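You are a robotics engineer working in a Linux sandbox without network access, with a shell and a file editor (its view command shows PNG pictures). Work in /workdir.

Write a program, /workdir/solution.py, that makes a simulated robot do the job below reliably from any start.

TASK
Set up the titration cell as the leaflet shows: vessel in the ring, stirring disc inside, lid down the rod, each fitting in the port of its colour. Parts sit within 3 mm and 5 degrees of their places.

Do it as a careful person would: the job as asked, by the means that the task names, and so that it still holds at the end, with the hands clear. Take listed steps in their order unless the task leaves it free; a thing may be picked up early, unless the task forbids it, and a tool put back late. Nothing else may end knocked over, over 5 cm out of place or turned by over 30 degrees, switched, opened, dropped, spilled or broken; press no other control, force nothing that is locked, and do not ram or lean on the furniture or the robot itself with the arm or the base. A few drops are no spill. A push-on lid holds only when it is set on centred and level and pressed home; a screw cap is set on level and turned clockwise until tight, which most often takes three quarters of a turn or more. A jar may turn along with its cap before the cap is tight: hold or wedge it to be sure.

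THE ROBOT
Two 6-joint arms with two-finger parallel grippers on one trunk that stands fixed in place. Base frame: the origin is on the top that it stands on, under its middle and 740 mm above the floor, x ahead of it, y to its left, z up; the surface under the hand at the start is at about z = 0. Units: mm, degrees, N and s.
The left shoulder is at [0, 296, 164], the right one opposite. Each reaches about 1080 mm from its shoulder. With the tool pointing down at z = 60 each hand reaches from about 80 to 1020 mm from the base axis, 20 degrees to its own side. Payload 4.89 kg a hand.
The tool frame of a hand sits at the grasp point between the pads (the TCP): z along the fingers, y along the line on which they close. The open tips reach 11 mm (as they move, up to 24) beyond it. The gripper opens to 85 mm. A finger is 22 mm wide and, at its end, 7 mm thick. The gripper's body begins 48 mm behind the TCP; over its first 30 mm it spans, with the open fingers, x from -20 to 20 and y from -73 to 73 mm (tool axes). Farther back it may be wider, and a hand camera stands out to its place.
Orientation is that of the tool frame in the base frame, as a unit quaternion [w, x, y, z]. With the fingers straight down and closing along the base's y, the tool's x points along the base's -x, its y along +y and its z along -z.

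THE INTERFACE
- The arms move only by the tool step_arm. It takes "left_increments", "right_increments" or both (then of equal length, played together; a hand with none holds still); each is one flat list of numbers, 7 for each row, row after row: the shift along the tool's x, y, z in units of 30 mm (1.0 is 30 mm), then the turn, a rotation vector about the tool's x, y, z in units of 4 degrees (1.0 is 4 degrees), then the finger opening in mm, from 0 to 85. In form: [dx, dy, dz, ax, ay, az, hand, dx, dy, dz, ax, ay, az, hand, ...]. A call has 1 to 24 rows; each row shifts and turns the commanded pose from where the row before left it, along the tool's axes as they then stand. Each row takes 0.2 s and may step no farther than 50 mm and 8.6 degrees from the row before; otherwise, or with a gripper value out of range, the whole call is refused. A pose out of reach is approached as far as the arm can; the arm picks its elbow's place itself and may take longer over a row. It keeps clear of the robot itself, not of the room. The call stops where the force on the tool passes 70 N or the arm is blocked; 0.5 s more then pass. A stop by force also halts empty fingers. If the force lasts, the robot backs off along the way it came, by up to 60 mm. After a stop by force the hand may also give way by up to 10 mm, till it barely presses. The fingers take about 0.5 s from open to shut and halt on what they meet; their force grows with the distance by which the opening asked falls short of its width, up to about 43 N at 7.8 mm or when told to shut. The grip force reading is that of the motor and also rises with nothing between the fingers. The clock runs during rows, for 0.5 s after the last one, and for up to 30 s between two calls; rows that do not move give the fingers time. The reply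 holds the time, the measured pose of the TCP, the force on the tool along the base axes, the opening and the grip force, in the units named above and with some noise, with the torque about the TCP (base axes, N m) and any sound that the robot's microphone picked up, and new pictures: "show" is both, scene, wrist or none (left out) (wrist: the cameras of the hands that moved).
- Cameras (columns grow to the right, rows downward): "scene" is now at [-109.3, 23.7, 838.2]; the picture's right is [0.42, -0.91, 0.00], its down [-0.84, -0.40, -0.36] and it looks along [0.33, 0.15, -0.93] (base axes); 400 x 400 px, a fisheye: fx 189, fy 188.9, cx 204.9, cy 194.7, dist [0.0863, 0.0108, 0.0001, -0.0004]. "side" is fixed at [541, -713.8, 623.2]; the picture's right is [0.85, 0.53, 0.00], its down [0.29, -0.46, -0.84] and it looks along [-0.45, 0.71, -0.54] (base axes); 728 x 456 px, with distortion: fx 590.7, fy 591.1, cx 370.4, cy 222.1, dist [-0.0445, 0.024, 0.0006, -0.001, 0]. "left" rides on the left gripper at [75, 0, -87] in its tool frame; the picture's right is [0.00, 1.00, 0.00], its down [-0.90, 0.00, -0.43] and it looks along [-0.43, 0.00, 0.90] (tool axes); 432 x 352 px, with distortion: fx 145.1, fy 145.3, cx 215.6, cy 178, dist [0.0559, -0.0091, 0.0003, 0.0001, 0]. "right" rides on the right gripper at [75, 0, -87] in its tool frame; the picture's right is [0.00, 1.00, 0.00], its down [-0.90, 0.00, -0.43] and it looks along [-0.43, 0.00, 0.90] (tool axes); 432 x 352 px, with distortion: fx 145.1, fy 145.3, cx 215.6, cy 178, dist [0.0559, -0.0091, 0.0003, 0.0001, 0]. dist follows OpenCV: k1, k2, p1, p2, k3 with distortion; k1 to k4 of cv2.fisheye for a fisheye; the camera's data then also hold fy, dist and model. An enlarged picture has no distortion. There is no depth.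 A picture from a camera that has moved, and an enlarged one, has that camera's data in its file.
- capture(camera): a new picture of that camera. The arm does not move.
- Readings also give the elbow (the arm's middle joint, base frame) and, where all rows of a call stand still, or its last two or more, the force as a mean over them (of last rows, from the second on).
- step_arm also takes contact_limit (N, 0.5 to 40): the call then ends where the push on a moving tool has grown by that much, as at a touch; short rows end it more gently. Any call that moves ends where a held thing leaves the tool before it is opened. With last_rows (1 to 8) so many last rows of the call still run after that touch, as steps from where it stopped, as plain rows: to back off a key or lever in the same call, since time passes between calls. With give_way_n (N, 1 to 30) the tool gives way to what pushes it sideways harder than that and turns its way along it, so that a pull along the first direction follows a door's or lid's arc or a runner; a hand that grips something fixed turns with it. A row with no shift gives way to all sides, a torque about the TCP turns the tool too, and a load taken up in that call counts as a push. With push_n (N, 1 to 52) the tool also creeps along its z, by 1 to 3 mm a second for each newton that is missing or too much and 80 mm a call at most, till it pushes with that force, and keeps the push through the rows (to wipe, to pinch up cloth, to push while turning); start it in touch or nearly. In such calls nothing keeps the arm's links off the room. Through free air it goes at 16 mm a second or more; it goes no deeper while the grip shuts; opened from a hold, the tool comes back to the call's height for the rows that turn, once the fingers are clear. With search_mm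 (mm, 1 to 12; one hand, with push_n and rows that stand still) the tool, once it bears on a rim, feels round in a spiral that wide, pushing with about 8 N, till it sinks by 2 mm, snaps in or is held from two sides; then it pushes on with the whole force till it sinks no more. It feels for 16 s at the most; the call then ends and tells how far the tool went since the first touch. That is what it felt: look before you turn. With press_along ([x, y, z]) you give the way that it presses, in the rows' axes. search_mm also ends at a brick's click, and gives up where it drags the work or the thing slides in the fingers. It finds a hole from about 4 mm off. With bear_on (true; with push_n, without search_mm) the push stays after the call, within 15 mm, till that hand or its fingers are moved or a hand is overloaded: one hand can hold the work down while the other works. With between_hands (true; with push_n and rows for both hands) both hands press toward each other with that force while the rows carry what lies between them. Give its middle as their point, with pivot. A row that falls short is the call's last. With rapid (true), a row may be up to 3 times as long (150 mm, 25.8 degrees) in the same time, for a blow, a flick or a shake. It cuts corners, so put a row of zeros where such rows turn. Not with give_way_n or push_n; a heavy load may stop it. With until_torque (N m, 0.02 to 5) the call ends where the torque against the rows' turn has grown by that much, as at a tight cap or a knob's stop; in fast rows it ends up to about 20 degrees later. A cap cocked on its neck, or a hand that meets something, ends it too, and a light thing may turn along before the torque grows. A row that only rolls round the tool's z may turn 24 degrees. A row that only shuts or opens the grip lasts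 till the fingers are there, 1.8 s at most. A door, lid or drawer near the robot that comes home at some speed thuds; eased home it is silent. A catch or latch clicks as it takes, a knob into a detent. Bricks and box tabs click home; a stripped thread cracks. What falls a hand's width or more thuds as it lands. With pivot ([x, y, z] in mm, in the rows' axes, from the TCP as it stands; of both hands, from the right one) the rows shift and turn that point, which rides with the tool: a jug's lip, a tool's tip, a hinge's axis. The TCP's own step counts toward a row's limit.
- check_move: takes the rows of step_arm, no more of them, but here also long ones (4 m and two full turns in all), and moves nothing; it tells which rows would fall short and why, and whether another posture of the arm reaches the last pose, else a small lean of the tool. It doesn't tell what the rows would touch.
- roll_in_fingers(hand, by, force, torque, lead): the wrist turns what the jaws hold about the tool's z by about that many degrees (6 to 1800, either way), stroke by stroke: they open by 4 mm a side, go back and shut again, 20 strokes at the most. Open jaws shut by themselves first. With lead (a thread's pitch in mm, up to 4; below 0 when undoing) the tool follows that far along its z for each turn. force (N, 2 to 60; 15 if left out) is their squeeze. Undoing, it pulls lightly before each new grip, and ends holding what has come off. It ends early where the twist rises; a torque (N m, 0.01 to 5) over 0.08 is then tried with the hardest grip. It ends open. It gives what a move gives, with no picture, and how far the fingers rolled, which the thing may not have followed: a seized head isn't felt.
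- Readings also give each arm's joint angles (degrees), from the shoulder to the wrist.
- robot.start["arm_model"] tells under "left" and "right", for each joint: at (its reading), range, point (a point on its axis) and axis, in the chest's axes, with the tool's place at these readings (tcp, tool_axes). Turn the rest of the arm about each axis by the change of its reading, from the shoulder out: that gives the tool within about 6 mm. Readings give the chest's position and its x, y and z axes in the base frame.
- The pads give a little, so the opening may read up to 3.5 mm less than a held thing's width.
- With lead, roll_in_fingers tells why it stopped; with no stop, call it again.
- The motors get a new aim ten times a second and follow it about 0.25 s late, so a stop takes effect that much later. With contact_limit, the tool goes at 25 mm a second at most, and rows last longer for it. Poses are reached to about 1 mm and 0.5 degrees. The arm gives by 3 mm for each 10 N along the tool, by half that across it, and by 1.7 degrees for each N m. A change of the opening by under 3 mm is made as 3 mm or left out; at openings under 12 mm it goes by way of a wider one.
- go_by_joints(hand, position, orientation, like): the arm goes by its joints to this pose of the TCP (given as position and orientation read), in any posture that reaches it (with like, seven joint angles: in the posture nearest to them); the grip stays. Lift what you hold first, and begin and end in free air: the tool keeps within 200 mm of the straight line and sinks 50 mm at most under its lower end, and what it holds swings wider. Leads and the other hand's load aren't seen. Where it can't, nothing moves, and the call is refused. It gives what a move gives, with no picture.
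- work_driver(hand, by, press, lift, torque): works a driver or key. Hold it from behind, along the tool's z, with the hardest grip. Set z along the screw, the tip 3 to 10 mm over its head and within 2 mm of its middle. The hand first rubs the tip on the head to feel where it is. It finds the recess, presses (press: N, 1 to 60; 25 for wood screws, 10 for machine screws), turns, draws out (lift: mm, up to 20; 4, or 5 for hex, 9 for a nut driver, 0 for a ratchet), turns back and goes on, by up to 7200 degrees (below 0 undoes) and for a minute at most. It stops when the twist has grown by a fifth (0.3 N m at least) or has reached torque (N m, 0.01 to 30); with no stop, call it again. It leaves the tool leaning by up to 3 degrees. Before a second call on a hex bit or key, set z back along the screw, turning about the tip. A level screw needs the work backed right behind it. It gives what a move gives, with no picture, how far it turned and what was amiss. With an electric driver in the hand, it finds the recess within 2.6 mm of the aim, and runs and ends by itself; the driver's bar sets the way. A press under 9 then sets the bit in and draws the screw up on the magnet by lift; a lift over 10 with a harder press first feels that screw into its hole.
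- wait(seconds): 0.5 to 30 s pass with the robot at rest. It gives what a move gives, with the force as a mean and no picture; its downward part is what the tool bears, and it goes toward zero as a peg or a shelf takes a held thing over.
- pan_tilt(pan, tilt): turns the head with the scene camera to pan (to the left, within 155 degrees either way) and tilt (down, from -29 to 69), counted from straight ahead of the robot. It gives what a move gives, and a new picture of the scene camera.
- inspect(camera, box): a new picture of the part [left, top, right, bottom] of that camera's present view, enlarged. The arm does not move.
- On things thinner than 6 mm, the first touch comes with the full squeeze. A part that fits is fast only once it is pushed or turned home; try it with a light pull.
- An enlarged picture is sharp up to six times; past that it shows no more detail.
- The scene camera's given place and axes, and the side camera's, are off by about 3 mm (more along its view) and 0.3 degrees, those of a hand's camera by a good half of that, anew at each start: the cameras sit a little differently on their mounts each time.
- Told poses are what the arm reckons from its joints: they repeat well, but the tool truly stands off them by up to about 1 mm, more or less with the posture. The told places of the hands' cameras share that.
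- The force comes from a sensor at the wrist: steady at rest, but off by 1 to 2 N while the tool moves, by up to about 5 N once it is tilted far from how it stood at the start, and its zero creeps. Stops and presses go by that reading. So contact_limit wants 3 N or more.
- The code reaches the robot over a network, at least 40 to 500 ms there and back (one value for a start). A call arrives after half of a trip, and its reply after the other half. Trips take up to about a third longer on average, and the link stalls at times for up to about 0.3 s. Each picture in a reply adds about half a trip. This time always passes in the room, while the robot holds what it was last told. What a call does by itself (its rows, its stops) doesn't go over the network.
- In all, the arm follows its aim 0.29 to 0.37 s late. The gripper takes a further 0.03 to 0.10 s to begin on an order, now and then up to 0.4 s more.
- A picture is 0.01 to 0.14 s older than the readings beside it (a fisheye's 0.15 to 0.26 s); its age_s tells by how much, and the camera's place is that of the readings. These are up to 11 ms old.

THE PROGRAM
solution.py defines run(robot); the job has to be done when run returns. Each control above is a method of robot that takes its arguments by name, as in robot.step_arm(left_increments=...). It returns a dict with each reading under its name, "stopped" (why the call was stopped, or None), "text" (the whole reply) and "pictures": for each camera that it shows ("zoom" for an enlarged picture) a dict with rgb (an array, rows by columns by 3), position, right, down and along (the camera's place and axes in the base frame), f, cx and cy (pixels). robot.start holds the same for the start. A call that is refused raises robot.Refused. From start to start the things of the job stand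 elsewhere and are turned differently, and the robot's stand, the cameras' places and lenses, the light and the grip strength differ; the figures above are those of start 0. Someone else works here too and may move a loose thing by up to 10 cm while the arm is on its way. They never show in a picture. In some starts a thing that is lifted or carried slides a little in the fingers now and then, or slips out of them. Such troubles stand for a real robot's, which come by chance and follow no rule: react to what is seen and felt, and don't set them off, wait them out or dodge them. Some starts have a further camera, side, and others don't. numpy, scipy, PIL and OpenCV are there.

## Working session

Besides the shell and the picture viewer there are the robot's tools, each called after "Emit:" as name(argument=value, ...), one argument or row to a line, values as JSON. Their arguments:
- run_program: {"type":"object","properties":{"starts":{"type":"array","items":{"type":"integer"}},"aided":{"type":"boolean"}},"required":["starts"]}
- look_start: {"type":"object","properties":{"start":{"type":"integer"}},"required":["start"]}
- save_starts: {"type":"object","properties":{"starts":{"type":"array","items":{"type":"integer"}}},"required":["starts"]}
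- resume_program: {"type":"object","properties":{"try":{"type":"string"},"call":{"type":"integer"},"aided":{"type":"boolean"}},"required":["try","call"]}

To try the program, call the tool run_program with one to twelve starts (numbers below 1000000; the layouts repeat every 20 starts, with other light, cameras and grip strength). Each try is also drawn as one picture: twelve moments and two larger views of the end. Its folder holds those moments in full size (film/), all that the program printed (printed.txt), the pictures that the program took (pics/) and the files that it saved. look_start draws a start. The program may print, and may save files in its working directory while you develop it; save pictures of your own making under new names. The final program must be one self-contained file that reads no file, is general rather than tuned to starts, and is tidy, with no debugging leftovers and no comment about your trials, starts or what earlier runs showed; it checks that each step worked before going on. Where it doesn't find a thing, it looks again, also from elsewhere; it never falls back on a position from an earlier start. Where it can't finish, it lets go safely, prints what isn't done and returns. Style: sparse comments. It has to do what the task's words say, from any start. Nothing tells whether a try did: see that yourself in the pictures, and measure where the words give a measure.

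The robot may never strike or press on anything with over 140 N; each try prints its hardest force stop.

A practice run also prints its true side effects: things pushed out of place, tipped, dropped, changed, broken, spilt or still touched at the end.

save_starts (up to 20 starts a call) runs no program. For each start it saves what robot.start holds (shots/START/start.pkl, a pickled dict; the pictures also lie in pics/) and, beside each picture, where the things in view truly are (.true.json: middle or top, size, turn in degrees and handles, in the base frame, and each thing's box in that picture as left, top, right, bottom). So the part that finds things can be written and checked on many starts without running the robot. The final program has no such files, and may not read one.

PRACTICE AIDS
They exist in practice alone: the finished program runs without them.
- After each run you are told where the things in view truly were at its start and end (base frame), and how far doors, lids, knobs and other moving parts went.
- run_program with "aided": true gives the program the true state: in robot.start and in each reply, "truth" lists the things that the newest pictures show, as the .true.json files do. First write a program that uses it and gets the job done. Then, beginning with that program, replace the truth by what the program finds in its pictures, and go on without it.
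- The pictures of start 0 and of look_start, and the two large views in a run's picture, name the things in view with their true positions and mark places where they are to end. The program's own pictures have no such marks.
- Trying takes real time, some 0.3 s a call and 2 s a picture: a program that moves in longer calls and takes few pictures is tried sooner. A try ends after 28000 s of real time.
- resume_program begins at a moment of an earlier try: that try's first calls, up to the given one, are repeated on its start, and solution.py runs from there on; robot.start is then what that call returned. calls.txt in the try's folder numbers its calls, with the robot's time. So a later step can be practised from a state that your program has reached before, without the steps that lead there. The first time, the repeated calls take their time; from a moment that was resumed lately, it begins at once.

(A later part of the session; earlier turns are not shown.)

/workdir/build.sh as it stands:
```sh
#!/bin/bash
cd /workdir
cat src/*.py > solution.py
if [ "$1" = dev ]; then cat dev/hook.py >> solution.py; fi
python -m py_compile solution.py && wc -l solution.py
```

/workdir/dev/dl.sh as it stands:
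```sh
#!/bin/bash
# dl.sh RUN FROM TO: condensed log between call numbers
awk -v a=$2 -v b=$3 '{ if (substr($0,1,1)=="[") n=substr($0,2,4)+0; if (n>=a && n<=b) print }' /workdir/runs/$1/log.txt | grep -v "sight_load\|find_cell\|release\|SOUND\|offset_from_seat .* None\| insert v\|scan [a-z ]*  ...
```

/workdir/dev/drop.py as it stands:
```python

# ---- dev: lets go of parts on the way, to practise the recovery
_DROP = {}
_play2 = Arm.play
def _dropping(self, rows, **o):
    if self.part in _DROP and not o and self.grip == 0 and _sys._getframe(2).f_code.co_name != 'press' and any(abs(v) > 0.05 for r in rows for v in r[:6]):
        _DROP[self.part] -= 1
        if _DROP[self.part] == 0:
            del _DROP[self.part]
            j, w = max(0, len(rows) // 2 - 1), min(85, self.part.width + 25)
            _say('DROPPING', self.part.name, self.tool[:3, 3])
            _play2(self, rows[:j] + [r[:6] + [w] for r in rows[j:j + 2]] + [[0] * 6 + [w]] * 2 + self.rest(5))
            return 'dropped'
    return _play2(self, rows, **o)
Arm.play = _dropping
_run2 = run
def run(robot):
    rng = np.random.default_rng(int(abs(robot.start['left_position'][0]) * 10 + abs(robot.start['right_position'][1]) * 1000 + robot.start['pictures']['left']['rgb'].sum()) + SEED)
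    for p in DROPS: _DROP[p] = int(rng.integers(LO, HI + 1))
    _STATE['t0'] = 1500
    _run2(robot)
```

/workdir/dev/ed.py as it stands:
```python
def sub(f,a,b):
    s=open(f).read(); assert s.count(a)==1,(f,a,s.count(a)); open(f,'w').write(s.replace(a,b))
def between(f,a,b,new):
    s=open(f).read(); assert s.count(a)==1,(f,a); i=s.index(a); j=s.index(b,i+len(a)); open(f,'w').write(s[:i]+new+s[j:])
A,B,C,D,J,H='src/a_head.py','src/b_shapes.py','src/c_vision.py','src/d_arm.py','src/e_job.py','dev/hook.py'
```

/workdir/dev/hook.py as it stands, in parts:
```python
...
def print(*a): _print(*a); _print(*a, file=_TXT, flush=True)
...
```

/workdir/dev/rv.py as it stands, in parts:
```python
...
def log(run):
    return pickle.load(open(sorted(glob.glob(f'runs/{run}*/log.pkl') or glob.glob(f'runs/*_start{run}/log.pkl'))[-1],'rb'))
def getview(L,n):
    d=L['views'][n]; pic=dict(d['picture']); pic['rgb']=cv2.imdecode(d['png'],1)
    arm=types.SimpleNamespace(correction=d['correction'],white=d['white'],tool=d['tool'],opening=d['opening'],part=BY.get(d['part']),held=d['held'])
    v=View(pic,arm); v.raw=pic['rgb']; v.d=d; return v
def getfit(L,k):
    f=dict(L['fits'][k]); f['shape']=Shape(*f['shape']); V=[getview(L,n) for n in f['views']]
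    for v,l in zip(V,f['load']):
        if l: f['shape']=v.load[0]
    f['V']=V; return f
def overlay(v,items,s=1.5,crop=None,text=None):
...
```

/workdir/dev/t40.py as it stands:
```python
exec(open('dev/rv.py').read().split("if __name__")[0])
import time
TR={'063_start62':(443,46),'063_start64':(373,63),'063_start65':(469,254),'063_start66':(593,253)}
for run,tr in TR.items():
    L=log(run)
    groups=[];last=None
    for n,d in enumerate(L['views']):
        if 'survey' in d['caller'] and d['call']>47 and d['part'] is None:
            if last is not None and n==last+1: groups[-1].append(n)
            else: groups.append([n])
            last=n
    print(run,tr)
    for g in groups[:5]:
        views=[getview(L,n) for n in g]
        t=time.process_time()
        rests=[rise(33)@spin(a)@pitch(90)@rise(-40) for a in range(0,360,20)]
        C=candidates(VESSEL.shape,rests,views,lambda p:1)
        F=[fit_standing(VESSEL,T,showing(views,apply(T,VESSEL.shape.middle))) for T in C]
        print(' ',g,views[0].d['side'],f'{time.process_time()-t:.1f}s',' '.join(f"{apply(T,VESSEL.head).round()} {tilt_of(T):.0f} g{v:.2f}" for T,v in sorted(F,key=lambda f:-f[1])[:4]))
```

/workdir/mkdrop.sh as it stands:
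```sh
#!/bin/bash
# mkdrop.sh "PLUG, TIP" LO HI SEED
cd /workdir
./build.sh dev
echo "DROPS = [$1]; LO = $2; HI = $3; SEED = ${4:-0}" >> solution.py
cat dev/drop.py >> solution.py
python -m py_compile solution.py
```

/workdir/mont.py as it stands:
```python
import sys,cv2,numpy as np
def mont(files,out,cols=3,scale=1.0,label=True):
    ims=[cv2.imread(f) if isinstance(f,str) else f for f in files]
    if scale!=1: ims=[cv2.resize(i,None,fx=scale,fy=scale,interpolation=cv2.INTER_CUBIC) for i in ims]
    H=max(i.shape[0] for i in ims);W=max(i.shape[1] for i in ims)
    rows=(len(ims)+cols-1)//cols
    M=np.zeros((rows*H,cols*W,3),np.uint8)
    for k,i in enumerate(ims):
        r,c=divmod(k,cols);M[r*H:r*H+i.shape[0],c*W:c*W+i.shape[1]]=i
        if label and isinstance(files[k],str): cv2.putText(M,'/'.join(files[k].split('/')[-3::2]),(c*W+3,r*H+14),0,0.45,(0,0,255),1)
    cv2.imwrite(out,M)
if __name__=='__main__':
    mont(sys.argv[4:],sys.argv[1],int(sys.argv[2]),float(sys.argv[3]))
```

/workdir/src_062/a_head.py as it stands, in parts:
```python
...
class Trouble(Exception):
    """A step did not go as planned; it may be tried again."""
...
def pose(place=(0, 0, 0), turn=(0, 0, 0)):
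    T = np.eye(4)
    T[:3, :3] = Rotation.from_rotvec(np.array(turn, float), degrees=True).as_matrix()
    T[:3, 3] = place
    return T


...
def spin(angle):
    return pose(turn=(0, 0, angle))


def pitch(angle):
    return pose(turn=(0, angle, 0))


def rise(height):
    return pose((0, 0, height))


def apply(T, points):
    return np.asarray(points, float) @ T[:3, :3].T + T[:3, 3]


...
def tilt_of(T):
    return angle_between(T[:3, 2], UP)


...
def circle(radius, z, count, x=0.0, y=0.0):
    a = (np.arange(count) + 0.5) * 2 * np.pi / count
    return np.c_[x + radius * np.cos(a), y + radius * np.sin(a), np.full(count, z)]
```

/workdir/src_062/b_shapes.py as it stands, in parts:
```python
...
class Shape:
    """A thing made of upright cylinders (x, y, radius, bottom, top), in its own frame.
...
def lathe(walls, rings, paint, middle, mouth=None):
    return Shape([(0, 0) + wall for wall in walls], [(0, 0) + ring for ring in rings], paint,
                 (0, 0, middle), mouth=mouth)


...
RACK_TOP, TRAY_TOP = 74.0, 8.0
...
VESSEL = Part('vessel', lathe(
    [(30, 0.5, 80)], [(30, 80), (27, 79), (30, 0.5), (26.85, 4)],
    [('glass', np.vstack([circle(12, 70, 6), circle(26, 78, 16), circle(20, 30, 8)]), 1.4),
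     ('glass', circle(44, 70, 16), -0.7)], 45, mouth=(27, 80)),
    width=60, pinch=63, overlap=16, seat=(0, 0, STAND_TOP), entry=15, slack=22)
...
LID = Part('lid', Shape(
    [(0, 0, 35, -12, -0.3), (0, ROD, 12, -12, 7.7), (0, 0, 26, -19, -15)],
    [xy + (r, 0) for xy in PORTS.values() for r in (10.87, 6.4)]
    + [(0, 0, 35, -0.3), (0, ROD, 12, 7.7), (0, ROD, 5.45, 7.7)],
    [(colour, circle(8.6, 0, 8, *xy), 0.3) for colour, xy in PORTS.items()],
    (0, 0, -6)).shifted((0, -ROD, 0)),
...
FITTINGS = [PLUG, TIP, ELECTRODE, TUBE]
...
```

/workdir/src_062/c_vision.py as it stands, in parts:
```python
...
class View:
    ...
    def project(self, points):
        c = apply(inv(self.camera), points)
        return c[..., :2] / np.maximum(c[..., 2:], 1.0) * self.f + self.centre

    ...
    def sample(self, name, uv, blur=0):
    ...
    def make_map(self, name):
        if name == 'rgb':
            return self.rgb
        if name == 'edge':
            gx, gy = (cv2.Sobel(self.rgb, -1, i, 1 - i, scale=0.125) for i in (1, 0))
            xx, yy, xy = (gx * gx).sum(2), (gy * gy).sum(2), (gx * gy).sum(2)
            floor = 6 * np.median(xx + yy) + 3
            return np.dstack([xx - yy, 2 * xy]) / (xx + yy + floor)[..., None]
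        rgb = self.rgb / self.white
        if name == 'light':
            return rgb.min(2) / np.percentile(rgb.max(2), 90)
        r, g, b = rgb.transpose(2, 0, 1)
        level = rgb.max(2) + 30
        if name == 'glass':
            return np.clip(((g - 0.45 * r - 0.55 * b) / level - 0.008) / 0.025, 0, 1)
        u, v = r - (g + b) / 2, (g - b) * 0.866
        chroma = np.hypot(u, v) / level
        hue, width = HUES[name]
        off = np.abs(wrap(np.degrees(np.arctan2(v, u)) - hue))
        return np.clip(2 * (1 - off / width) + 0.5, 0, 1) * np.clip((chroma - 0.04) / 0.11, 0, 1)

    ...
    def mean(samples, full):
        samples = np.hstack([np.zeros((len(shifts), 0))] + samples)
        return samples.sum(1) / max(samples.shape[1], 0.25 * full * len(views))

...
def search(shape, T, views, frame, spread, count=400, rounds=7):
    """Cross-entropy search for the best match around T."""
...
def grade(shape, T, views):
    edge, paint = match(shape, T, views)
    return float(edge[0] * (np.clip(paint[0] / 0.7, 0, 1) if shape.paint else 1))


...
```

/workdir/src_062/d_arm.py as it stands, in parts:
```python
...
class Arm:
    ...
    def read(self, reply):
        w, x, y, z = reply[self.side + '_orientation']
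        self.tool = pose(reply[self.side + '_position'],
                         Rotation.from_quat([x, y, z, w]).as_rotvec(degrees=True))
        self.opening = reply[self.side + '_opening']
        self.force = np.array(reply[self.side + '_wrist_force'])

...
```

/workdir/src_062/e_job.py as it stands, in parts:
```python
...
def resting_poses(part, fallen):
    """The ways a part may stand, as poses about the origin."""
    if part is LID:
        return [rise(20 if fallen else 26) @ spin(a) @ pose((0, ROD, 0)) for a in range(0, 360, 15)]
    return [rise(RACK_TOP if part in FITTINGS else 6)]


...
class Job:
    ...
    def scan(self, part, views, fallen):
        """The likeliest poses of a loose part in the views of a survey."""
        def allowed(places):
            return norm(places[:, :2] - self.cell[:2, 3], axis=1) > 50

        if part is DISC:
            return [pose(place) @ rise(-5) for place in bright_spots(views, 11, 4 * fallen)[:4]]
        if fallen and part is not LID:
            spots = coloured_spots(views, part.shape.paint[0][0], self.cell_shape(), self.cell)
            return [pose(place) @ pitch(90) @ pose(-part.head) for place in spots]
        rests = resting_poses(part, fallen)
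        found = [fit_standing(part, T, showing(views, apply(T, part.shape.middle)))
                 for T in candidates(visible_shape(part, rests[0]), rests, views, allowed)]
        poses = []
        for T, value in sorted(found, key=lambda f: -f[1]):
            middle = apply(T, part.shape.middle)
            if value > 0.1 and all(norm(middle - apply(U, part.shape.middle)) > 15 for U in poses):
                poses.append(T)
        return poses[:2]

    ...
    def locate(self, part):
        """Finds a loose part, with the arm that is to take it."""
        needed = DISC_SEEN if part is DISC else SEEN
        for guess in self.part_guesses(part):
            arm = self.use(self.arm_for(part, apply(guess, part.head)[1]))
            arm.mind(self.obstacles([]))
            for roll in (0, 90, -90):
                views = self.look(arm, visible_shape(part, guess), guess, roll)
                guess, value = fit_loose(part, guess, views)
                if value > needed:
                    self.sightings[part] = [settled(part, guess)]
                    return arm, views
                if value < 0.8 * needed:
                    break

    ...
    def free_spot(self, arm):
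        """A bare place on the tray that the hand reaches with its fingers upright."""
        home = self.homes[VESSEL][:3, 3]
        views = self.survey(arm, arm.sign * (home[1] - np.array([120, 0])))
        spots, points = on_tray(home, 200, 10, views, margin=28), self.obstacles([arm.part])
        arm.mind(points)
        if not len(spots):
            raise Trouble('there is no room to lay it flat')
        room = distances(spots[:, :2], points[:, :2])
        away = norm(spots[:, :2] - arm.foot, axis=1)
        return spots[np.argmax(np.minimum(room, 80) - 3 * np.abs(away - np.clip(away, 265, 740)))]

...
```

View /workdir/v/a.png

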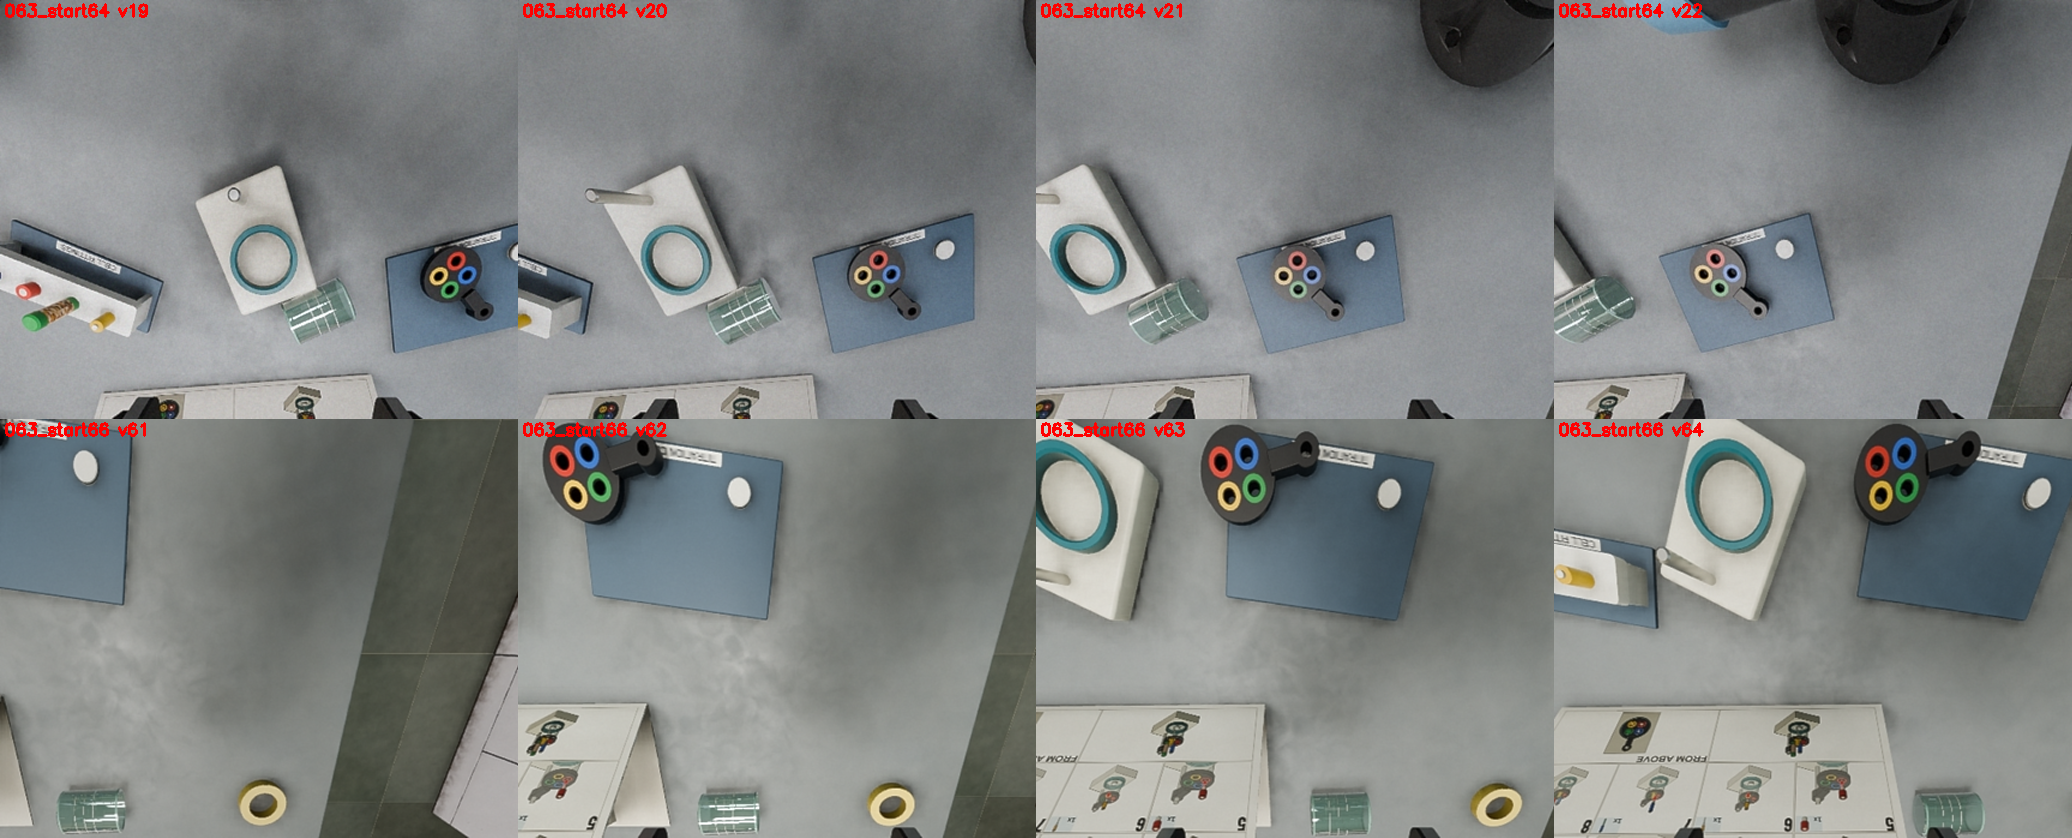

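```bash
cd /workdir && cat > /tmp/p.py <<'EOF'
exec(open('dev/ed.py').read())
sub(C, '''            return np.clip(((g - 0.45 * r - 0.55 * b) / level - 0.008) / 0.025, 0, 1)
''', '''            tint = (g - 0.45 * r - 0.55 * b) / level
            return np.clip((tint - 0.008) / 0.025, 0, 1) * (b > 0.72 * g)
''')
sub(J, '''    """The ways a part may stand, as poses about the origin."""
''', '''    """The ways a part may rest, as poses about the origin."""
    if part is VESSEL and fallen:
        return [rise(33) @ spin(a) @ pitch(90) @ pose(-part.head) for a in range(0, 360, 20)]
''')
sub(J, "        if fallen and part is not LID:\n", "        if fallen and part in FITTINGS:\n")
sub(J, "                if value > needed:\n", "                if value > needed and apply(guess, part.shape.skin)[:, 2].min() > -6:\n")
sub(J, '''        if not len(spots):
            raise Trouble('there is no room to lay it flat')
''', '''        if not len(spots):   # the load may block the view
            return np.r_[home[:2], TRAY_TOP]
''')
EOF
python /tmp/p.py && python dev/t40.py && cat > dev/t41.py <<'EOF'
exec(open('dev/rv.py').read().split("if __name__")[0])
for run in sorted(glob.glob('runs/062_*')+glob.glob('runs/056_*')):
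    L=log(run[5:]); out=[]
    for k,f in enumerate(L['fits']):
        if f['shape'][2] and f['shape'][2][0][0]=='glass' and f['g']>0.45:
            F=getfit(L,k); out.append(f['g']-grade(F['shape'],F['T'],F['V']))
    print(run,len(out),np.round(out,2))
EOF
python dev/t41.py
```

```text
063_start62 (443, 46)
  [20, 21, 22, 23] left 6.9s [443.  45.  27.] 87 g0.54 [444.  45.  26.] 92 g0.53 [340. -72.  37.] 89 g0.34 [540. 143.  35.] 80 g0.26
  [72, 73, 74, 75] right 4.6s [336. -64.  30.] 87 g0.31 [504. 172.  31.] 79 g0.23 [344. -73.  38.] 97 g0.23 [376. -50.  34.] 102 g0.18
063_start64 (373, 63)
  [19, 20, 21, 22] left 5.6s [372.  61.  27.] 92 g0.57 [372.  62.  27.] 87 g0.56 [304.  -3.  29.] 78 g0.38 [541.  58.  35.] 87 g0.30
063_start65 (469, 254)
  [19, 20, 21, 22] left 5.1s [467. 253.  26.] 86 g0.65 [469. 253.  28.] 91 g0.61 [371.  23.  34.] 106 g0.24 [367.  30.  22.] 85 g0.22
063_start66 (593, 253)
  [19, 20, 21, 22] left 4.3s [ 469. -200.   30.] 74 g0.42 [ 471. -199.   34.] 77 g0.41 [494.  47.  34.] 84 g0.30 [233. -13.  28.] 84 g0.28
  [27, 28, 29, 30] right 5.5s [ 474. -167.   38.] 106 g0.31 [240. -22.  26.] 88 g0.25 [240. -15.  37.] 85 g0.24 [501.  59.  26.] 93 g0.22
  [43, 44, 45, 46, 47, 48] left 8.0s [409. 602.  33.] 91 g0.20 [226. 603.  32.] 85 g0.19 [228. 602.  34.] 98 g0.18 [326. 603.  32.] 83 g0.18
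  [61, 62, 63, 64, 65, 66] left 9.3s [602. 505.  25.] 78 g0.54 [595. 252.  30.] 90 g0.42 [595. 252.  31.] 90 g0.42 [433. 604.  33.] 88 g0.34
runs/056_start62 9 [0. 0. 0. 0. 0. 0. 0. 0. 0.]
runs/056_start64 7 [0. 0. 0. 0. 0. 0. 0.]
runs/056_start65 9 [0. 0. 0. 0. 0. 0. 0. 0. 0.]
runs/056_start66 8 [0. 0. 0. 0. 0. 0. 0. 0.]
runs/056_start67 9 [0. 0. 0. 0. 0. 0. 0. 0. 0.]
runs/056_start68 9 [0. 0. 0. 0. 0. 0. 0. 0. 0.]
runs/062_start70 7 [0. 0. 0. 0. 0. 0. 0.]
runs/062_start72 9 [0. 0. 0. 0. 0. 0. 0. 0. 0.]
runs/062_start73 7 [0. 0. 0. 0. 0. 0. 0.]
runs/062_start80 9 [0. 0. 0. 0. 0. 0. 0. 0. 0.]
runs/062_start81 7 [0. 0. 0. 0. 0. 0. 0.]
runs/062_start83 7 [0. 0. 0. 0. 0. 0. 0.]
runs/062_start88 7 [0. 0. 0. 0. 0. 0. 0.]
runs/062_start89 7 [0. 0. 0. 0. 0. 0. 0.]
runs/062_start91 7 [0. 0. 0. 0. 0. 0. 0.]
runs/062_start94 7 [0. 0. 0. 0. 0. 0. 0.]
runs/062_start95 6 [0. 0. 0. 0. 0. 0.]
runs/062_start97 6 [0. 0. 0. 0. 0. 0.]
```

```bash
cd /workdir && ./mkdrop.sh "VESSEL" 2 4 0 && sed -i "s/_STATE\['t0'\] = 1500/_STATE['t0'] = -400/" solution.py
```

```text
1595 solution.py
```

Emit:
run_program(
  starts=[64,65,66,67,70,72],
  aided=true,
)

```text
start 64: the program ran to its end; ended at 580 s after 381 calls; force stops 0; side effects: none; picture: runs/064_start64/film.png
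truly, at the start (base frame, mm): titration stand middle [293.0, -14.0, 80.0], turned 111.0 degrees; titration vessel middle [372.0, 364.0, 48.0], turned 126.0 degrees; stirring disc middle [299.0, 312.0, 13.0], turned -75.0 degrees; cell lid middle [342.0, 246.0, 22.0], turned -57.0 degrees; septum plug middle [334.0, -266.0, 76.0], turned -113.0 degrees; dosing tip middle [367.0, -189.0, 61.0], turned -113.0 degrees; platinum electrode middle [317.0, -304.0, 69.0], turned -113.0 degrees; drying tube middle [351.0, -227.0, 102.0], turned -113.0 degrees; titration cell leaflet middle [592.0, -44.0, 133.0], turned -85.0 degrees; lens wipe box middle [640.0, -460.0, 35.0], turned -97.0 degrees; cell parts holder middle [351.0, 264.0, 4.0], turned -75.0 degrees; fitting holder middle [339.0, -245.0, 37.0], turned -113.0 degrees
truly, at the end (base frame, mm): titration stand middle [237.0, -84.0, 80.0], turned 109.0 degrees; titration vessel middle [251.0, -79.0, 86.0], turned 86.0 degrees; stirring disc middle [251.0, -79.0, 55.0], turned -86.0 degrees; cell lid middle [231.0, -85.0, 133.0], turned 110.0 degrees; septum plug middle [267.0, -85.0, 140.0], turned -127.0 degrees; dosing tip middle [258.0, -62.0, 125.0], turned -54.0 degrees; platinum electrode middle [244.0, -94.0, 133.0], turned -78.0 degrees; drying tube middle [235.0, -70.0, 166.0], turned -34.0 degrees; lens wipe box middle [640.0, -460.0, 35.0], turned -97.0 degrees
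vessel: it slipped out of the fingers
lid: it slipped out of the fingers
The cell is set up.
views 120 cpu 72

start 65: the program ran to its end; ended at 659 s after 356 calls; force stops 0; side effects: none; picture: runs/064_start65/film.png
truly, at the start (base frame, mm): titration stand middle [346.0, 31.0, 80.0], turned 68.0 degrees; titration vessel middle [367.0, 351.0, 48.0], turned 57.0 degrees; stirring disc middle [274.0, 314.0, 13.0], turned -87.0 degrees; cell lid middle [279.0, 185.0, 22.0], turned -29.0 degrees; septum plug middle [297.0, -268.0, 76.0], turned -82.0 degrees; dosing tip middle [285.0, -185.0, 61.0], turned -82.0 degrees; platinum electrode middle [303.0, -310.0, 69.0], turned -82.0 degrees; drying tube middle [291.0, -227.0, 102.0], turned -82.0 degrees; titration cell leaflet middle [619.0, 14.0, 133.0], turned -91.0 degrees; fitting holder middle [290.0, -248.0, 37.0], turned -82.0 degrees; lens wipe box middle [640.0, -460.0, 35.0], turned -97.0 degrees; cell parts holder middle [315.0, 256.0, 4.0], turned -87.0 degrees
truly, at the end (base frame, mm): titration stand middle [346.0, 31.0, 80.0], turned 68.0 degrees; titration vessel middle [367.0, 352.0, 38.0], turned -64.0 degrees; stirring disc middle [274.0, 314.0, 13.0], turned -87.0 degrees; cell lid middle [279.0, 185.0, 22.0], turned -29.0 degrees; septum plug middle [297.0, -268.0, 76.0], turned -82.0 degrees; dosing tip middle [285.0, -185.0, 61.0], turned -82.0 degrees; platinum electrode middle [303.0, -310.0, 69.0], turned -82.0 degrees; drying tube middle [291.0, -227.0, 102.0], turned -82.0 degrees; lens wipe box middle [640.0, -460.0, 35.0], turned -97.0 degrees
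vessel: it slipped out of the fingers
Not done: vessel, stirring disc, lid, septum plug, dosing tip, platinum electrode, drying tube
views 97 cpu 128

start 66: the program ran to its end; ended at 752 s after 379 calls; force stops 0; side effects: none; picture: runs/064_start66/film.png
truly, at the start (base frame, mm): titration stand middle [260.0, -20.0, 80.0], turned -115.0 degrees; titration vessel middle [297.0, 274.0, 48.0], turned -97.0 degrees; stirring disc middle [231.0, 282.0, 13.0], turned -97.0 degrees; cell lid middle [239.0, 158.0, 22.0], turned 31.0 degrees; septum plug middle [297.0, -234.0, 76.0], turned -99.0 degrees; dosing tip middle [311.0, -151.0, 61.0], turned -99.0 degrees; platinum electrode middle [290.0, -275.0, 69.0], turned -99.0 degrees; drying tube middle [304.0, -192.0, 102.0], turned -99.0 degrees; titration cell leaflet middle [539.0, -60.0, 133.0], turned -89.0 degrees; lens wipe box middle [590.0, -510.0, 35.0], turned -97.0 degrees; cell parts holder middle [261.0, 218.0, 4.0], turned -97.0 degrees
truly, at the end (base frame, mm): titration stand middle [260.0, -20.0, 80.0], turned -115.0 degrees; titration vessel middle [248.0, -14.0, 86.0], turned -128.0 degrees; stirring disc middle [248.0, -14.0, 55.0], turned -134.0 degrees; cell lid middle [268.0, -23.0, 133.0], turned -116.0 degrees; septum plug middle [243.0, 3.0, 140.0], turned -111.0 degrees; dosing tip middle [232.0, -19.0, 125.0], turned -95.0 degrees; platinum electrode middle [265.0, -8.0, 133.0], turned -112.0 degrees; drying tube middle [254.0, -31.0, 166.0], turned -50.0 degrees; lens wipe box middle [590.0, -510.0, 35.0], turned -97.0 degrees
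vessel: it slipped out of the fingers
The cell is set up.
views 115 cpu 78

start 67: the program ran to its end; ended at 881 s after 479 calls; force stops 0; side effects: none; picture: runs/064_start67/film.png
truly, at the start (base frame, mm): titration stand middle [307.0, -170.0, 80.0], turned 106.0 degrees; titration vessel middle [303.0, 218.0, 48.0], turned -102.0 degrees; stirring disc middle [239.0, 232.0, 13.0], turned -102.0 degrees; cell lid middle [294.0, 101.0, 22.0], turned 114.0 degrees; septum plug middle [307.0, -420.0, 76.0], turned -95.0 degrees; dosing tip middle [314.0, -336.0, 61.0], turned -95.0 degrees; platinum electrode middle [303.0, -462.0, 69.0], turned -95.0 degrees; drying tube middle [310.0, -378.0, 102.0], turned -95.0 degrees; titration cell leaflet middle [534.0, -131.0, 133.0], turned -85.0 degrees; cell parts holder middle [263.0, 165.0, 4.0], turned -102.0 degrees; lens wipe box middle [590.0, -610.0, 35.0], turned -97.0 degrees
truly, at the end (base frame, mm): titration stand middle [307.0, -170.0, 80.0], turned 106.0 degrees; titration vessel middle [321.0, -166.0, 86.0], turned 22.0 degrees; stirring disc middle [239.0, 231.0, 13.0], turned -100.0 degrees; cell lid middle [294.0, 101.0, 22.0], turned 114.0 degrees; septum plug middle [307.0, -420.0, 76.0], turned -95.0 degrees; dosing tip middle [314.0, -336.0, 61.0], turned -95.0 degrees; platinum electrode middle [303.0, -462.0, 69.0], turned -95.0 degrees; drying tube middle [310.0, -378.0, 102.0], turned -95.0 degrees; label tape roll middle [590.0, 390.0, 10.0], turned -90.0 degrees; titration cell leaflet middle [534.0, -131.0, 133.0], turned -85.0 degrees
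vessel: it has been moved
vessel: it slipped out of the fingers
stirring disc: it does not go into its seat
stirring disc: it does not go into its seat
stirring disc: it does not go into its seat
stirring disc: it does not go into its seat
stirring disc: it does not go into its seat
stirring disc: it does not go into its seat
stirring disc: it does not go into its seat
stirring disc: it does not go into its seat
stirring disc: it does not go into its seat
stirring disc: it does not go into its seat
stirring disc: it does not go into its seat
stirring disc: it does not go into its seat
stirring disc: it does not go into its seat
stirring disc: it does not go into its seat
stirring disc: it does not go into its seat
stirring disc: it does not go into its seat
stirring disc: it does not go into its seat
stirring disc: it does not go into its seat
stirring disc: it does not go into its seat
Not done: stirring disc, lid, septum plug, dosing tip, platinum electrode, drying tube
views 167 cpu 128

start 70: the program ran to its end; ended at 560 s after 380 calls; force stops 0; side effects: none; picture: runs/064_start70/film.png
truly, at the start (base frame, mm): titration stand middle [254.0, -34.0, 80.0], turned 166.0 degrees; titration vessel middle [317.0, 288.0, 48.0], turned -115.0 degrees; stirring disc middle [257.0, 316.0, 13.0], turned -115.0 degrees; cell lid middle [296.0, 140.0, 22.0], turned -78.0 degrees; septum plug middle [267.0, -289.0, 76.0], turned -101.0 degrees; dosing tip middle [283.0, -207.0, 61.0], turned -101.0 degrees; platinum electrode middle [260.0, -331.0, 69.0], turned -101.0 degrees; drying tube middle [275.0, -248.0, 102.0], turned -101.0 degrees; titration cell leaflet middle [531.0, 80.0, 133.0], turned -99.0 degrees; lens wipe box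 middle [590.0, -510.0, 35.0], turned -97.0 degrees
truly, at the end (base frame, mm): titration stand middle [254.0, -34.0, 80.0], turned 166.0 degrees; titration vessel middle [258.0, -21.0, 86.0], turned 154.0 degrees; stirring disc middle [257.0, -21.0, 55.0], turned -7.0 degrees; cell lid middle [252.0, -41.0, 133.0], turned 165.0 degrees; septum plug middle [274.0, -12.0, 140.0], turned -119.0 degrees; dosing tip middle [249.0, -5.0, 125.0], turned -161.0 degrees; platinum electrode middle [267.0, -36.0, 133.0], turned 5.0 degrees; drying tube middle [242.0, -29.0, 166.0], turned -131.0 degrees; lens wipe box middle [590.0, -510.0, 35.0], turned -97.0 degrees
vessel: it slipped out of the fingers
The cell is set up.
views 119 cpu 55

start 72: the program ran to its end; ended at 560 s after 403 calls; force stops 0; side effects: none; picture: runs/064_start72/film.png
truly, at the start (base frame, mm): titration stand middle [359.0, -39.0, 80.0], turned -157.0 degrees; titration vessel middle [366.0, 292.0, 48.0], turned -111.0 degrees; stirring disc middle [304.0, 317.0, 13.0], turned -111.0 degrees; cell lid middle [351.0, 164.0, 22.0], turned -65.0 degrees; septum plug middle [287.0, -319.0, 76.0], turned -92.0 degrees; dosing tip middle [290.0, -236.0, 61.0], turned -92.0 degrees; platinum electrode middle [285.0, -361.0, 69.0], turned -92.0 degrees; drying tube middle [288.0, -277.0, 102.0], turned -92.0 degrees; titration cell leaflet middle [599.0, 26.0, 133.0], turned -96.0 degrees; lens wipe box middle [640.0, -510.0, 35.0], turned -97.0 degrees; cell parts holder middle [318.0, 247.0, 4.0], turned -111.0 degrees
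truly, at the end (base frame, mm): titration stand middle [296.0, 12.0, 80.0], turned -158.0 degrees; titration vessel middle [292.0, 25.0, 86.0], turned -40.0 degrees; stirring disc middle [304.0, 317.0, 13.0], turned -116.0 degrees; cell lid middle [351.0, 164.0, 22.0], turned -65.0 degrees; septum plug middle [287.0, -319.0, 76.0], turned -92.0 degrees; dosing tip middle [290.0, -236.0, 61.0], turned -92.0 degrees; platinum electrode middle [285.0, -361.0, 69.0], turned -92.0 degrees; drying tube middle [288.0, -277.0, 102.0], turned -92.0 degrees; lens wipe box middle [640.0, -510.0, 35.0], turned -97.0 degrees
vessel: it slipped out of the fingers
stirring disc: it does not go into its seat
stirring disc: it does not go into its seat
stirring disc: it does not go into its seat
stirring disc: it does not go into its seat
stirring disc: it does not go into its seat
stirring disc: it does not go into its seat
stirring disc: it does not go into its seat
stirring disc: it does not go into its seat
stirring disc: it does not go into its seat
stirring disc: it does not go into its seat
stirring disc: it does not go into its seat
stirring disc: it does not go into its seat
stirring disc: it does not go into its seat
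stirring disc: it does not go into its seat
stirring disc: it does not go into its seat
stirring disc: it does not go into its seat
stirring disc: it does not go into its seat
stirring disc: it does not go into its seat
stirring disc: it does not go into its seat
Not done: stirring disc, lid, septum plug, dosing tip, platinum electrode, drying tube
views 140 cpu 50
```

```bash
cd /workdir; for r in 67 72; do echo "== $r"; ./dev/dl.sh 064_start$r 40 185 | grep "locate vessel\|plan_grasp\|take \|truth titration vessel\|lower\|offset_from\|free_spot\|^vessel" | head -26; done; echo == 65; ./dev/dl.sh 064_start65 46 200 | grep "locate vessel\|plan_grasp\|take \|free_spot\|easiest\|^vessel" | head -24
```

```text
== 67
[ 49 97] locate vessel [290. 190.7 7.8 0. 0. 0. ] g0.75 #28
[ 50 97] plan_grasp vessel bite 31.5 tool [290. 190.7 73.4] tilt 0 lean 0 roll 6 swing -21/60
[ 56 115] take vessel opening 60.1 held [ 0.4 0. 65.7 -23.2 -178.4 -0.2]
[ 57 117] truth titration vessel HAND [ 0. -0.4 25.9] -102.0 0
[ 58 121] truth titration vessel HAND [-121.6 11. 163.5] -111.0 90
[ 59 123] truth titration vessel base [411. 170. 30.] -111.0 90
vessel: it slipped out of the fingers
[125 299] locate vessel [372.7 184.7 30.5 16.6 88.9 -16.6] g0.59 #758
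[126 299] plan_grasp vessel bite 21.0 tool [431.4 162. 33. ] tilt 0 lean 90 roll -3 swing -18/60
[133 328] take vessel opening 58.8 held [ 64. 0. 4.1 -0.4 -90.2 0.1]
[134 330] truth titration vessel HAND [23.2 -0.4 4.3] -111.0 90
[141 339] free_spot [230.1 150.7 8. ]
[148 358] truth titration vessel base [228. 151. 38.] -15.0 90
[158 375] locate vessel [238.3 190.3 38. 80. 61.6 -80. ] g0.75 #904
[159 375] plan_grasp vessel bite 32.5 tool [221.3 127.6 39.6] tilt 52 lean 40 roll -20 swing -64/60
[166 406] take vessel opening 60.1 held [ 39.7 0. 51.4 18.4 -139.2 -6.4]
[167 408] truth titration vessel HAND [14.4 -0.4 20.3] -14.0 90
[169 413] truth titration vessel HAND [14.3 0.3 20.3] 49.0 140
[176 423] truth titration vessel HAND [13.5 -0.3 20.4] 21.0 179
[180 432] truth titration vessel HAND [14.2 0.1 20.4] 21.0 175
[182 437] lower vessel left 2.0 xy [-0.1 -1.1] F [0.4, -0.2, 1.9]
[183 439] truth titration vessel base [ 321. -166. 86.] 22.0 180
== 72
[ 48 91] locate vessel [365. 292.5 8.7 0. 0. 0. ] g0.86 #36
[ 49 91] plan_grasp vessel bite 31.5 tool [365. 292.5 74.3] tilt 0 lean 0 roll -1 swing 1/60
[ 55 106] take vessel opening 59.9 held [ 0.7 0. 64.9 0.2 -179.9 -0.5]
[ 56 108] truth titration vessel HAND [ 0.1 0.2 25.2] -111.0 0
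[ 62 118] truth titration vessel HAND [-105. 141.7 199.1] -32.0 180
[ 63 120] truth titration vessel base [467. -7. 40.] -32.0 180
vessel: it slipped out of the fingers
[ 83 150] locate vessel [467.2 -7. -1.9 0. 0. 0. ] g0.76 #58
[ 84 150] plan_grasp vessel bite 31.5 tool [467.2 -7. 63.7] tilt 0 lean 0 roll 3 swing -33/60
[ 90 166] take vessel opening 59.9 held [ 1. 0. 66.2 46.8 173.7 -0.2]
[ 91 168] truth titration vessel HAND [-0.2 -0.2 24.1] -32.0 180
[106 191] lower vessel left -1.6 xy [ 0.4 -0.1] F [-0.1, 0.3, 1.4]
[107 192] truth titration vessel base [292. 25. 86.] -40.0 180
[113 200] offset_from_seat vessel [-0.6 -0.1 -1.8 -0.4 0.1 0. ] g0.74 #72
[118 206] plan_grasp stirring disc bite 6.5 tool [303.5 316.5 36.3] tilt 0 lean 0 roll -22 swing 7/60
[125 228] take stirring disc opening 21.6 held [ 0.6 0. 25.6 -23.6 -178.3 0.2]
[140 248] lower stirring disc left 20.8 xy [ 0.8 -0.1] F [-0.2, 0.4, 1.4]
[154 263] lower stirring disc left 20.9 xy [ 0.2 -0.1] F [-0.3, 0.1, 1.3]
[168 279] lower stirring disc left 20.8 xy [-0.2 -0.1] F [0.0, -0.1, 1.3]
[182 295] lower stirring disc left 20.7 xy [-0.4 -0.4] F [-0.3, 0.2, 1.5]
== 65
[ 72 111] locate vessel [438.4 243.8 30.2 -2.5 90. 2.5] g0.62 #191
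[ 73 111] plan_grasp vessel bite 21.5 tool [500.7 247.3 32.6] tilt 15 lean 105 roll 9 swing -6/60
[ 80 137] take vessel opening 58.8 held [ 61.6 0. -14.8 0.1 -74.9 0.2]
[ 88 146] free_spot [367.2 350.9 8. ]
[ 89 146] easiest [387.1 362.5 39.7] tilt 15 roll 20
[105 174] locate vessel [332.7 330.3 37.6 -23.3 87.8 23.3] g0.64 #337
[106 174] plan_grasp vessel bite 21.0 tool [387.5 361.5 40.2] tilt 0 lean 90 roll 16 swing 13/60
[112 198] take vessel opening 58.3 held [ 63.2 0. 2.4 -0.1 -89.7 -0.2]
[120 207] free_spot [367.2 350.9 8. ]
[121 207] easiest [387.1 362.3 40.6] tilt 0 roll 16
[137 235] locate vessel [333.7 331. 38. -23.5 87.7 23.5] g0.67 #483
[138 235] plan_grasp vessel bite 21.0 tool [388.2 362.5 40.5] tilt 0 lean 90 roll 16 swing 14/60
[144 260] take vessel opening 58.8 held [ 63.7 0. 2.6 0.3 -90. 0.1]
[152 268] free_spot [367.2 350.9 8. ]
[153 268] easiest [387.4 362.8 40.5] tilt 0 roll 16
[169 296] locate vessel [333.3 330.6 37.5 -23.5 87.8 23.5] g0.64 #629
[170 296] plan_grasp vessel bite 21.0 tool [387.9 362.1 40. ] tilt 0 lean 90 roll 16 swing 14/60
[176 321] take vessel opening 58.8 held [ 63.8 0. 3.1 0.2 -89.9 0.2]
[184 329] free_spot [367.2 350.9 8. ]
[185 329] easiest [387.4 362.8 41.1] tilt 0 roll 16
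```

```bash
cd /workdir && grep -n -B6 "lid: it slipped" runs/064_start64/log.txt | cut -c1-150; cat > dev/t42.py <<'EOF'
exec(open('dev/rv.py').read().split("if __name__")[0])
import re
def ends(T,views):
    out=[]
    for v in views:
        vals=[]
        for z in (2,80):
            P=apply(T,np.vstack([circle(r,z,12) for r in (8,15,22)]))
            rgb=v.sample('rgb',v.project(P)[None],1)[0]/v.white
            r,g,b=rgb.T
            vals.append(np.median(np.log((g+5)/(r+5))))
        out.append(vals)
    return np.array(out)
ims=[]
for run in sorted(glob.glob('runs/06[234]_*')):
    L=log(run[5:]); s=[]
    for l in open(run+'/log.txt'):
        m=re.search(r'locate vessel .* #(\d+)',l)
        if not m: continue
        k=int(m[1]); vs=L['fits'][k]['views']
        c=[f for f in L['fits'] if f['views']==vs]
        vecs=np.array(re.search(r'locate vessel \[([^\]]*)\]',l)[1].split(),float); T=pose(vecs[:3],vecs[3:])
        V=[getview(L,n) for n in vs]; e=ends(T,V)
        s.append(f"t{tilt_of(T):.0f}:"+','.join(f'{a-b:+.2f}' for a,b in e))
        if run[5:] in ('064_start67','064_start72') and len(ims)<12: ims+= [overlay(v,[(Shape([(0,0,1,79,80)],[(0,0,3,80)],[],(0,0,80)),T)],1.0,300,text=f'{run[5:]} {k}') for v in V]
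    print(run[5:],' '.join(s[:7]))
mont(ims,'v/a.png',6)
EOF
python dev/t42.py
```

```text
81-[165   275] take lid opening 23.9 held [   0.6    0.    12.2  127.5 -127.    -0.2] (0.0s)
82-[166   276]       truth cell lid HAND [45.5  0.2 17. ] -56.0 0
83-[167   278]       truth cell lid HAND [ 37.4  -0.4 183.8] -55.0 0
84-[167   278] play stopped in row 7 (left hand): the held thing left the tool; the comman {} at [379.7 270.6 205.9] F [-0.1, 0.3, -0.7] (0.0s)
85-[168   280]       truth cell lid base [349. 250.  22.] -55.0 0
86-[168   280] release 42 -> 42.1 (0.0s)
87:lid: it slipped out of the fingers
062_start70 t0:-0.12,-0.13
062_start72 t0:-0.17,-0.12
062_start73 t0:-0.23,-0.14
062_start80 t0:-0.05,-0.11
062_start81 t15:+0.00,+0.14
062_start83 t14:+0.02,+0.09
062_start88 t0:-0.15,-0.11
062_start89 t0:+0.00,-0.17
062_start91 t0:-0.09,-0.11
062_start94 t0:-0.05,+0.02
062_start95 t0:-0.13,-0.03
062_start97 t0:-0.10,+0.02
063_start62 t0:-0.17,+0.02 t90:+0.00,-0.03 t90:+0.13,-0.15
063_start64 t0:-0.03,-0.01 t90:-0.09,+0.02 t90:-0.08,+0.02
063_start65 t0:-0.01,+0.01 t90:+0.00,-0.02
063_start66 t0:-0.26,-0.12 t12:+0.05,+0.03 t13:+0.03,+0.08 t11:+0.02,+0.07 t11:+0.02,+0.06 t11:+0.02,+0.07 t10:+0.02,+0.06
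064_start64 t0:-0.03,-0.00 t90:-0.09,+0.02
064_start65 t0:-0.01,+0.01 t90:-0.03,-0.04 t90:+0.04,+0.16 t90:+0.02,+0.17 t90:+0.03,+0.17 t90:+0.03,+0.17 t90:+0.03,+0.17
064_start66 t0:-0.26,-0.12 t90:-0.07,-0.09 t90:+0.03,+0.21
064_start67 t0:-0.28,-0.16 t0:-0.16,-0.21 t90:-0.07,-0.07 t90:-0.06,+0.10
064_start70 t0:-0.14,-0.13 t0:+0.00,-0.00
064_start72 t0:-0.18,-0.12 t0:-0.01,+0.00
```

View /workdir/v/a.png

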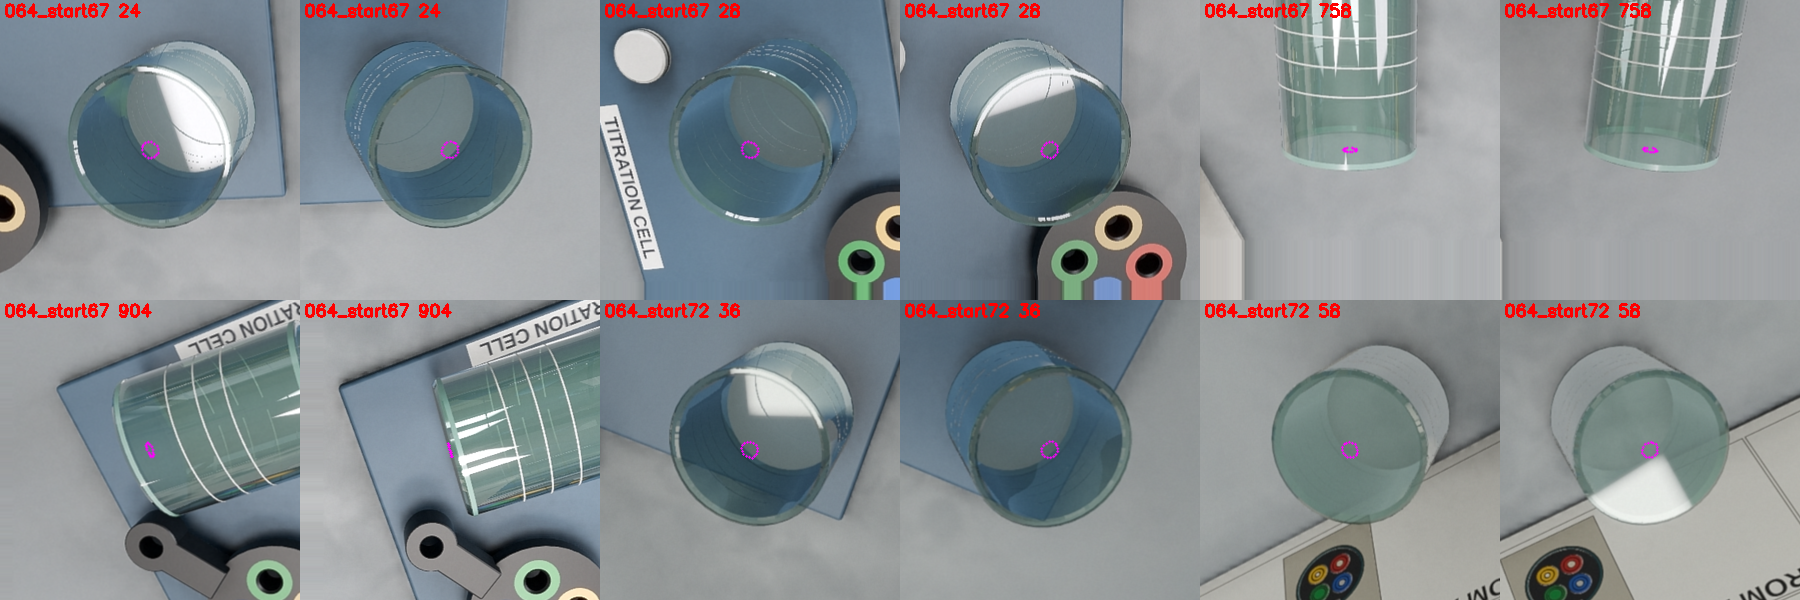

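```bash
cd /workdir && cat > dev/t43.py <<'EOF'
exec(open('dev/rv.py').read().split("if __name__")[0])
import re
for run in sorted(glob.glob('runs/06[34]_*')):
    L=log(run[5:]); n=0
    for l in open(run+'/log.txt'):
        m=re.search(r'locate vessel \[([^\]]*)\] .* #(\d+)',l)
        if not m: continue
        vecs=np.array(m[1].split(),float); T=pose(vecs[:3],vecs[3:])
        if tilt_of(T)<60 or n>1: continue
        n+=1
        V=[getview(L,i) for i in L['fits'][int(m[2])]['views']]
        zs=np.arange(6,75,0.5); prof=[]
        for z in zs:
            P=apply(T,circle(30,z,40)); P=P[P[:,2]>apply(T,VESSEL.head)[2]+15]
            prof.append(np.mean([np.median(v.sample('light',v.project(P)[None])) for v in V]))
        prof=np.array(prof); hp=prof-np.array([np.median(prof[max(0,i-8):i+9]) for i in range(len(prof))])
        pk=[(zs[i],round(float(hp[i]),2)) for i in range(1,len(zs)-1) if hp[i]>0.03 and hp[i]==hp[max(0,i-4):i+5].max()]
        marks=lathe(VESSEL.shape.walls and [(30,0.5,80)],[(30,z) for z in (25,36,47)],[],45)
        print(run[5:],m[2],' '.join(f'{z}:{h}' for z,h in pk))
EOF
python dev/t43.py
```

```text
063_start62 323 25.5:0.15 37.5:0.16 49.5:0.13
063_start62 469 24.5:0.47 36.5:0.43 48.5:0.44
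063_start64 185 23.5:0.13 26.0:0.14 38.0:0.13 50.5:0.13
063_start64 326 25.0:0.28 37.0:0.27 49.0:0.28
063_start65 185 24.5:0.19 37.0:0.2 49.0:0.19 65.0:0.05
064_start64 203 24.5:0.34 36.5:0.35 49.0:0.33
064_start65 191 25.0:0.19 37.0:0.21 49.0:0.19
064_start65 337 25.0:0.21 37.0:0.21 49.0:0.21
064_start66 217 25.0:0.36 37.0:0.37 49.0:0.36
064_start66 363 24.5:0.4 37.0:0.39 49.0:0.38
064_start67 758 13.0:0.03 25.0:0.29 37.0:0.31 49.0:0.32
064_start67 904 32.0:0.42 44.0:0.44 56.0:0.44
```

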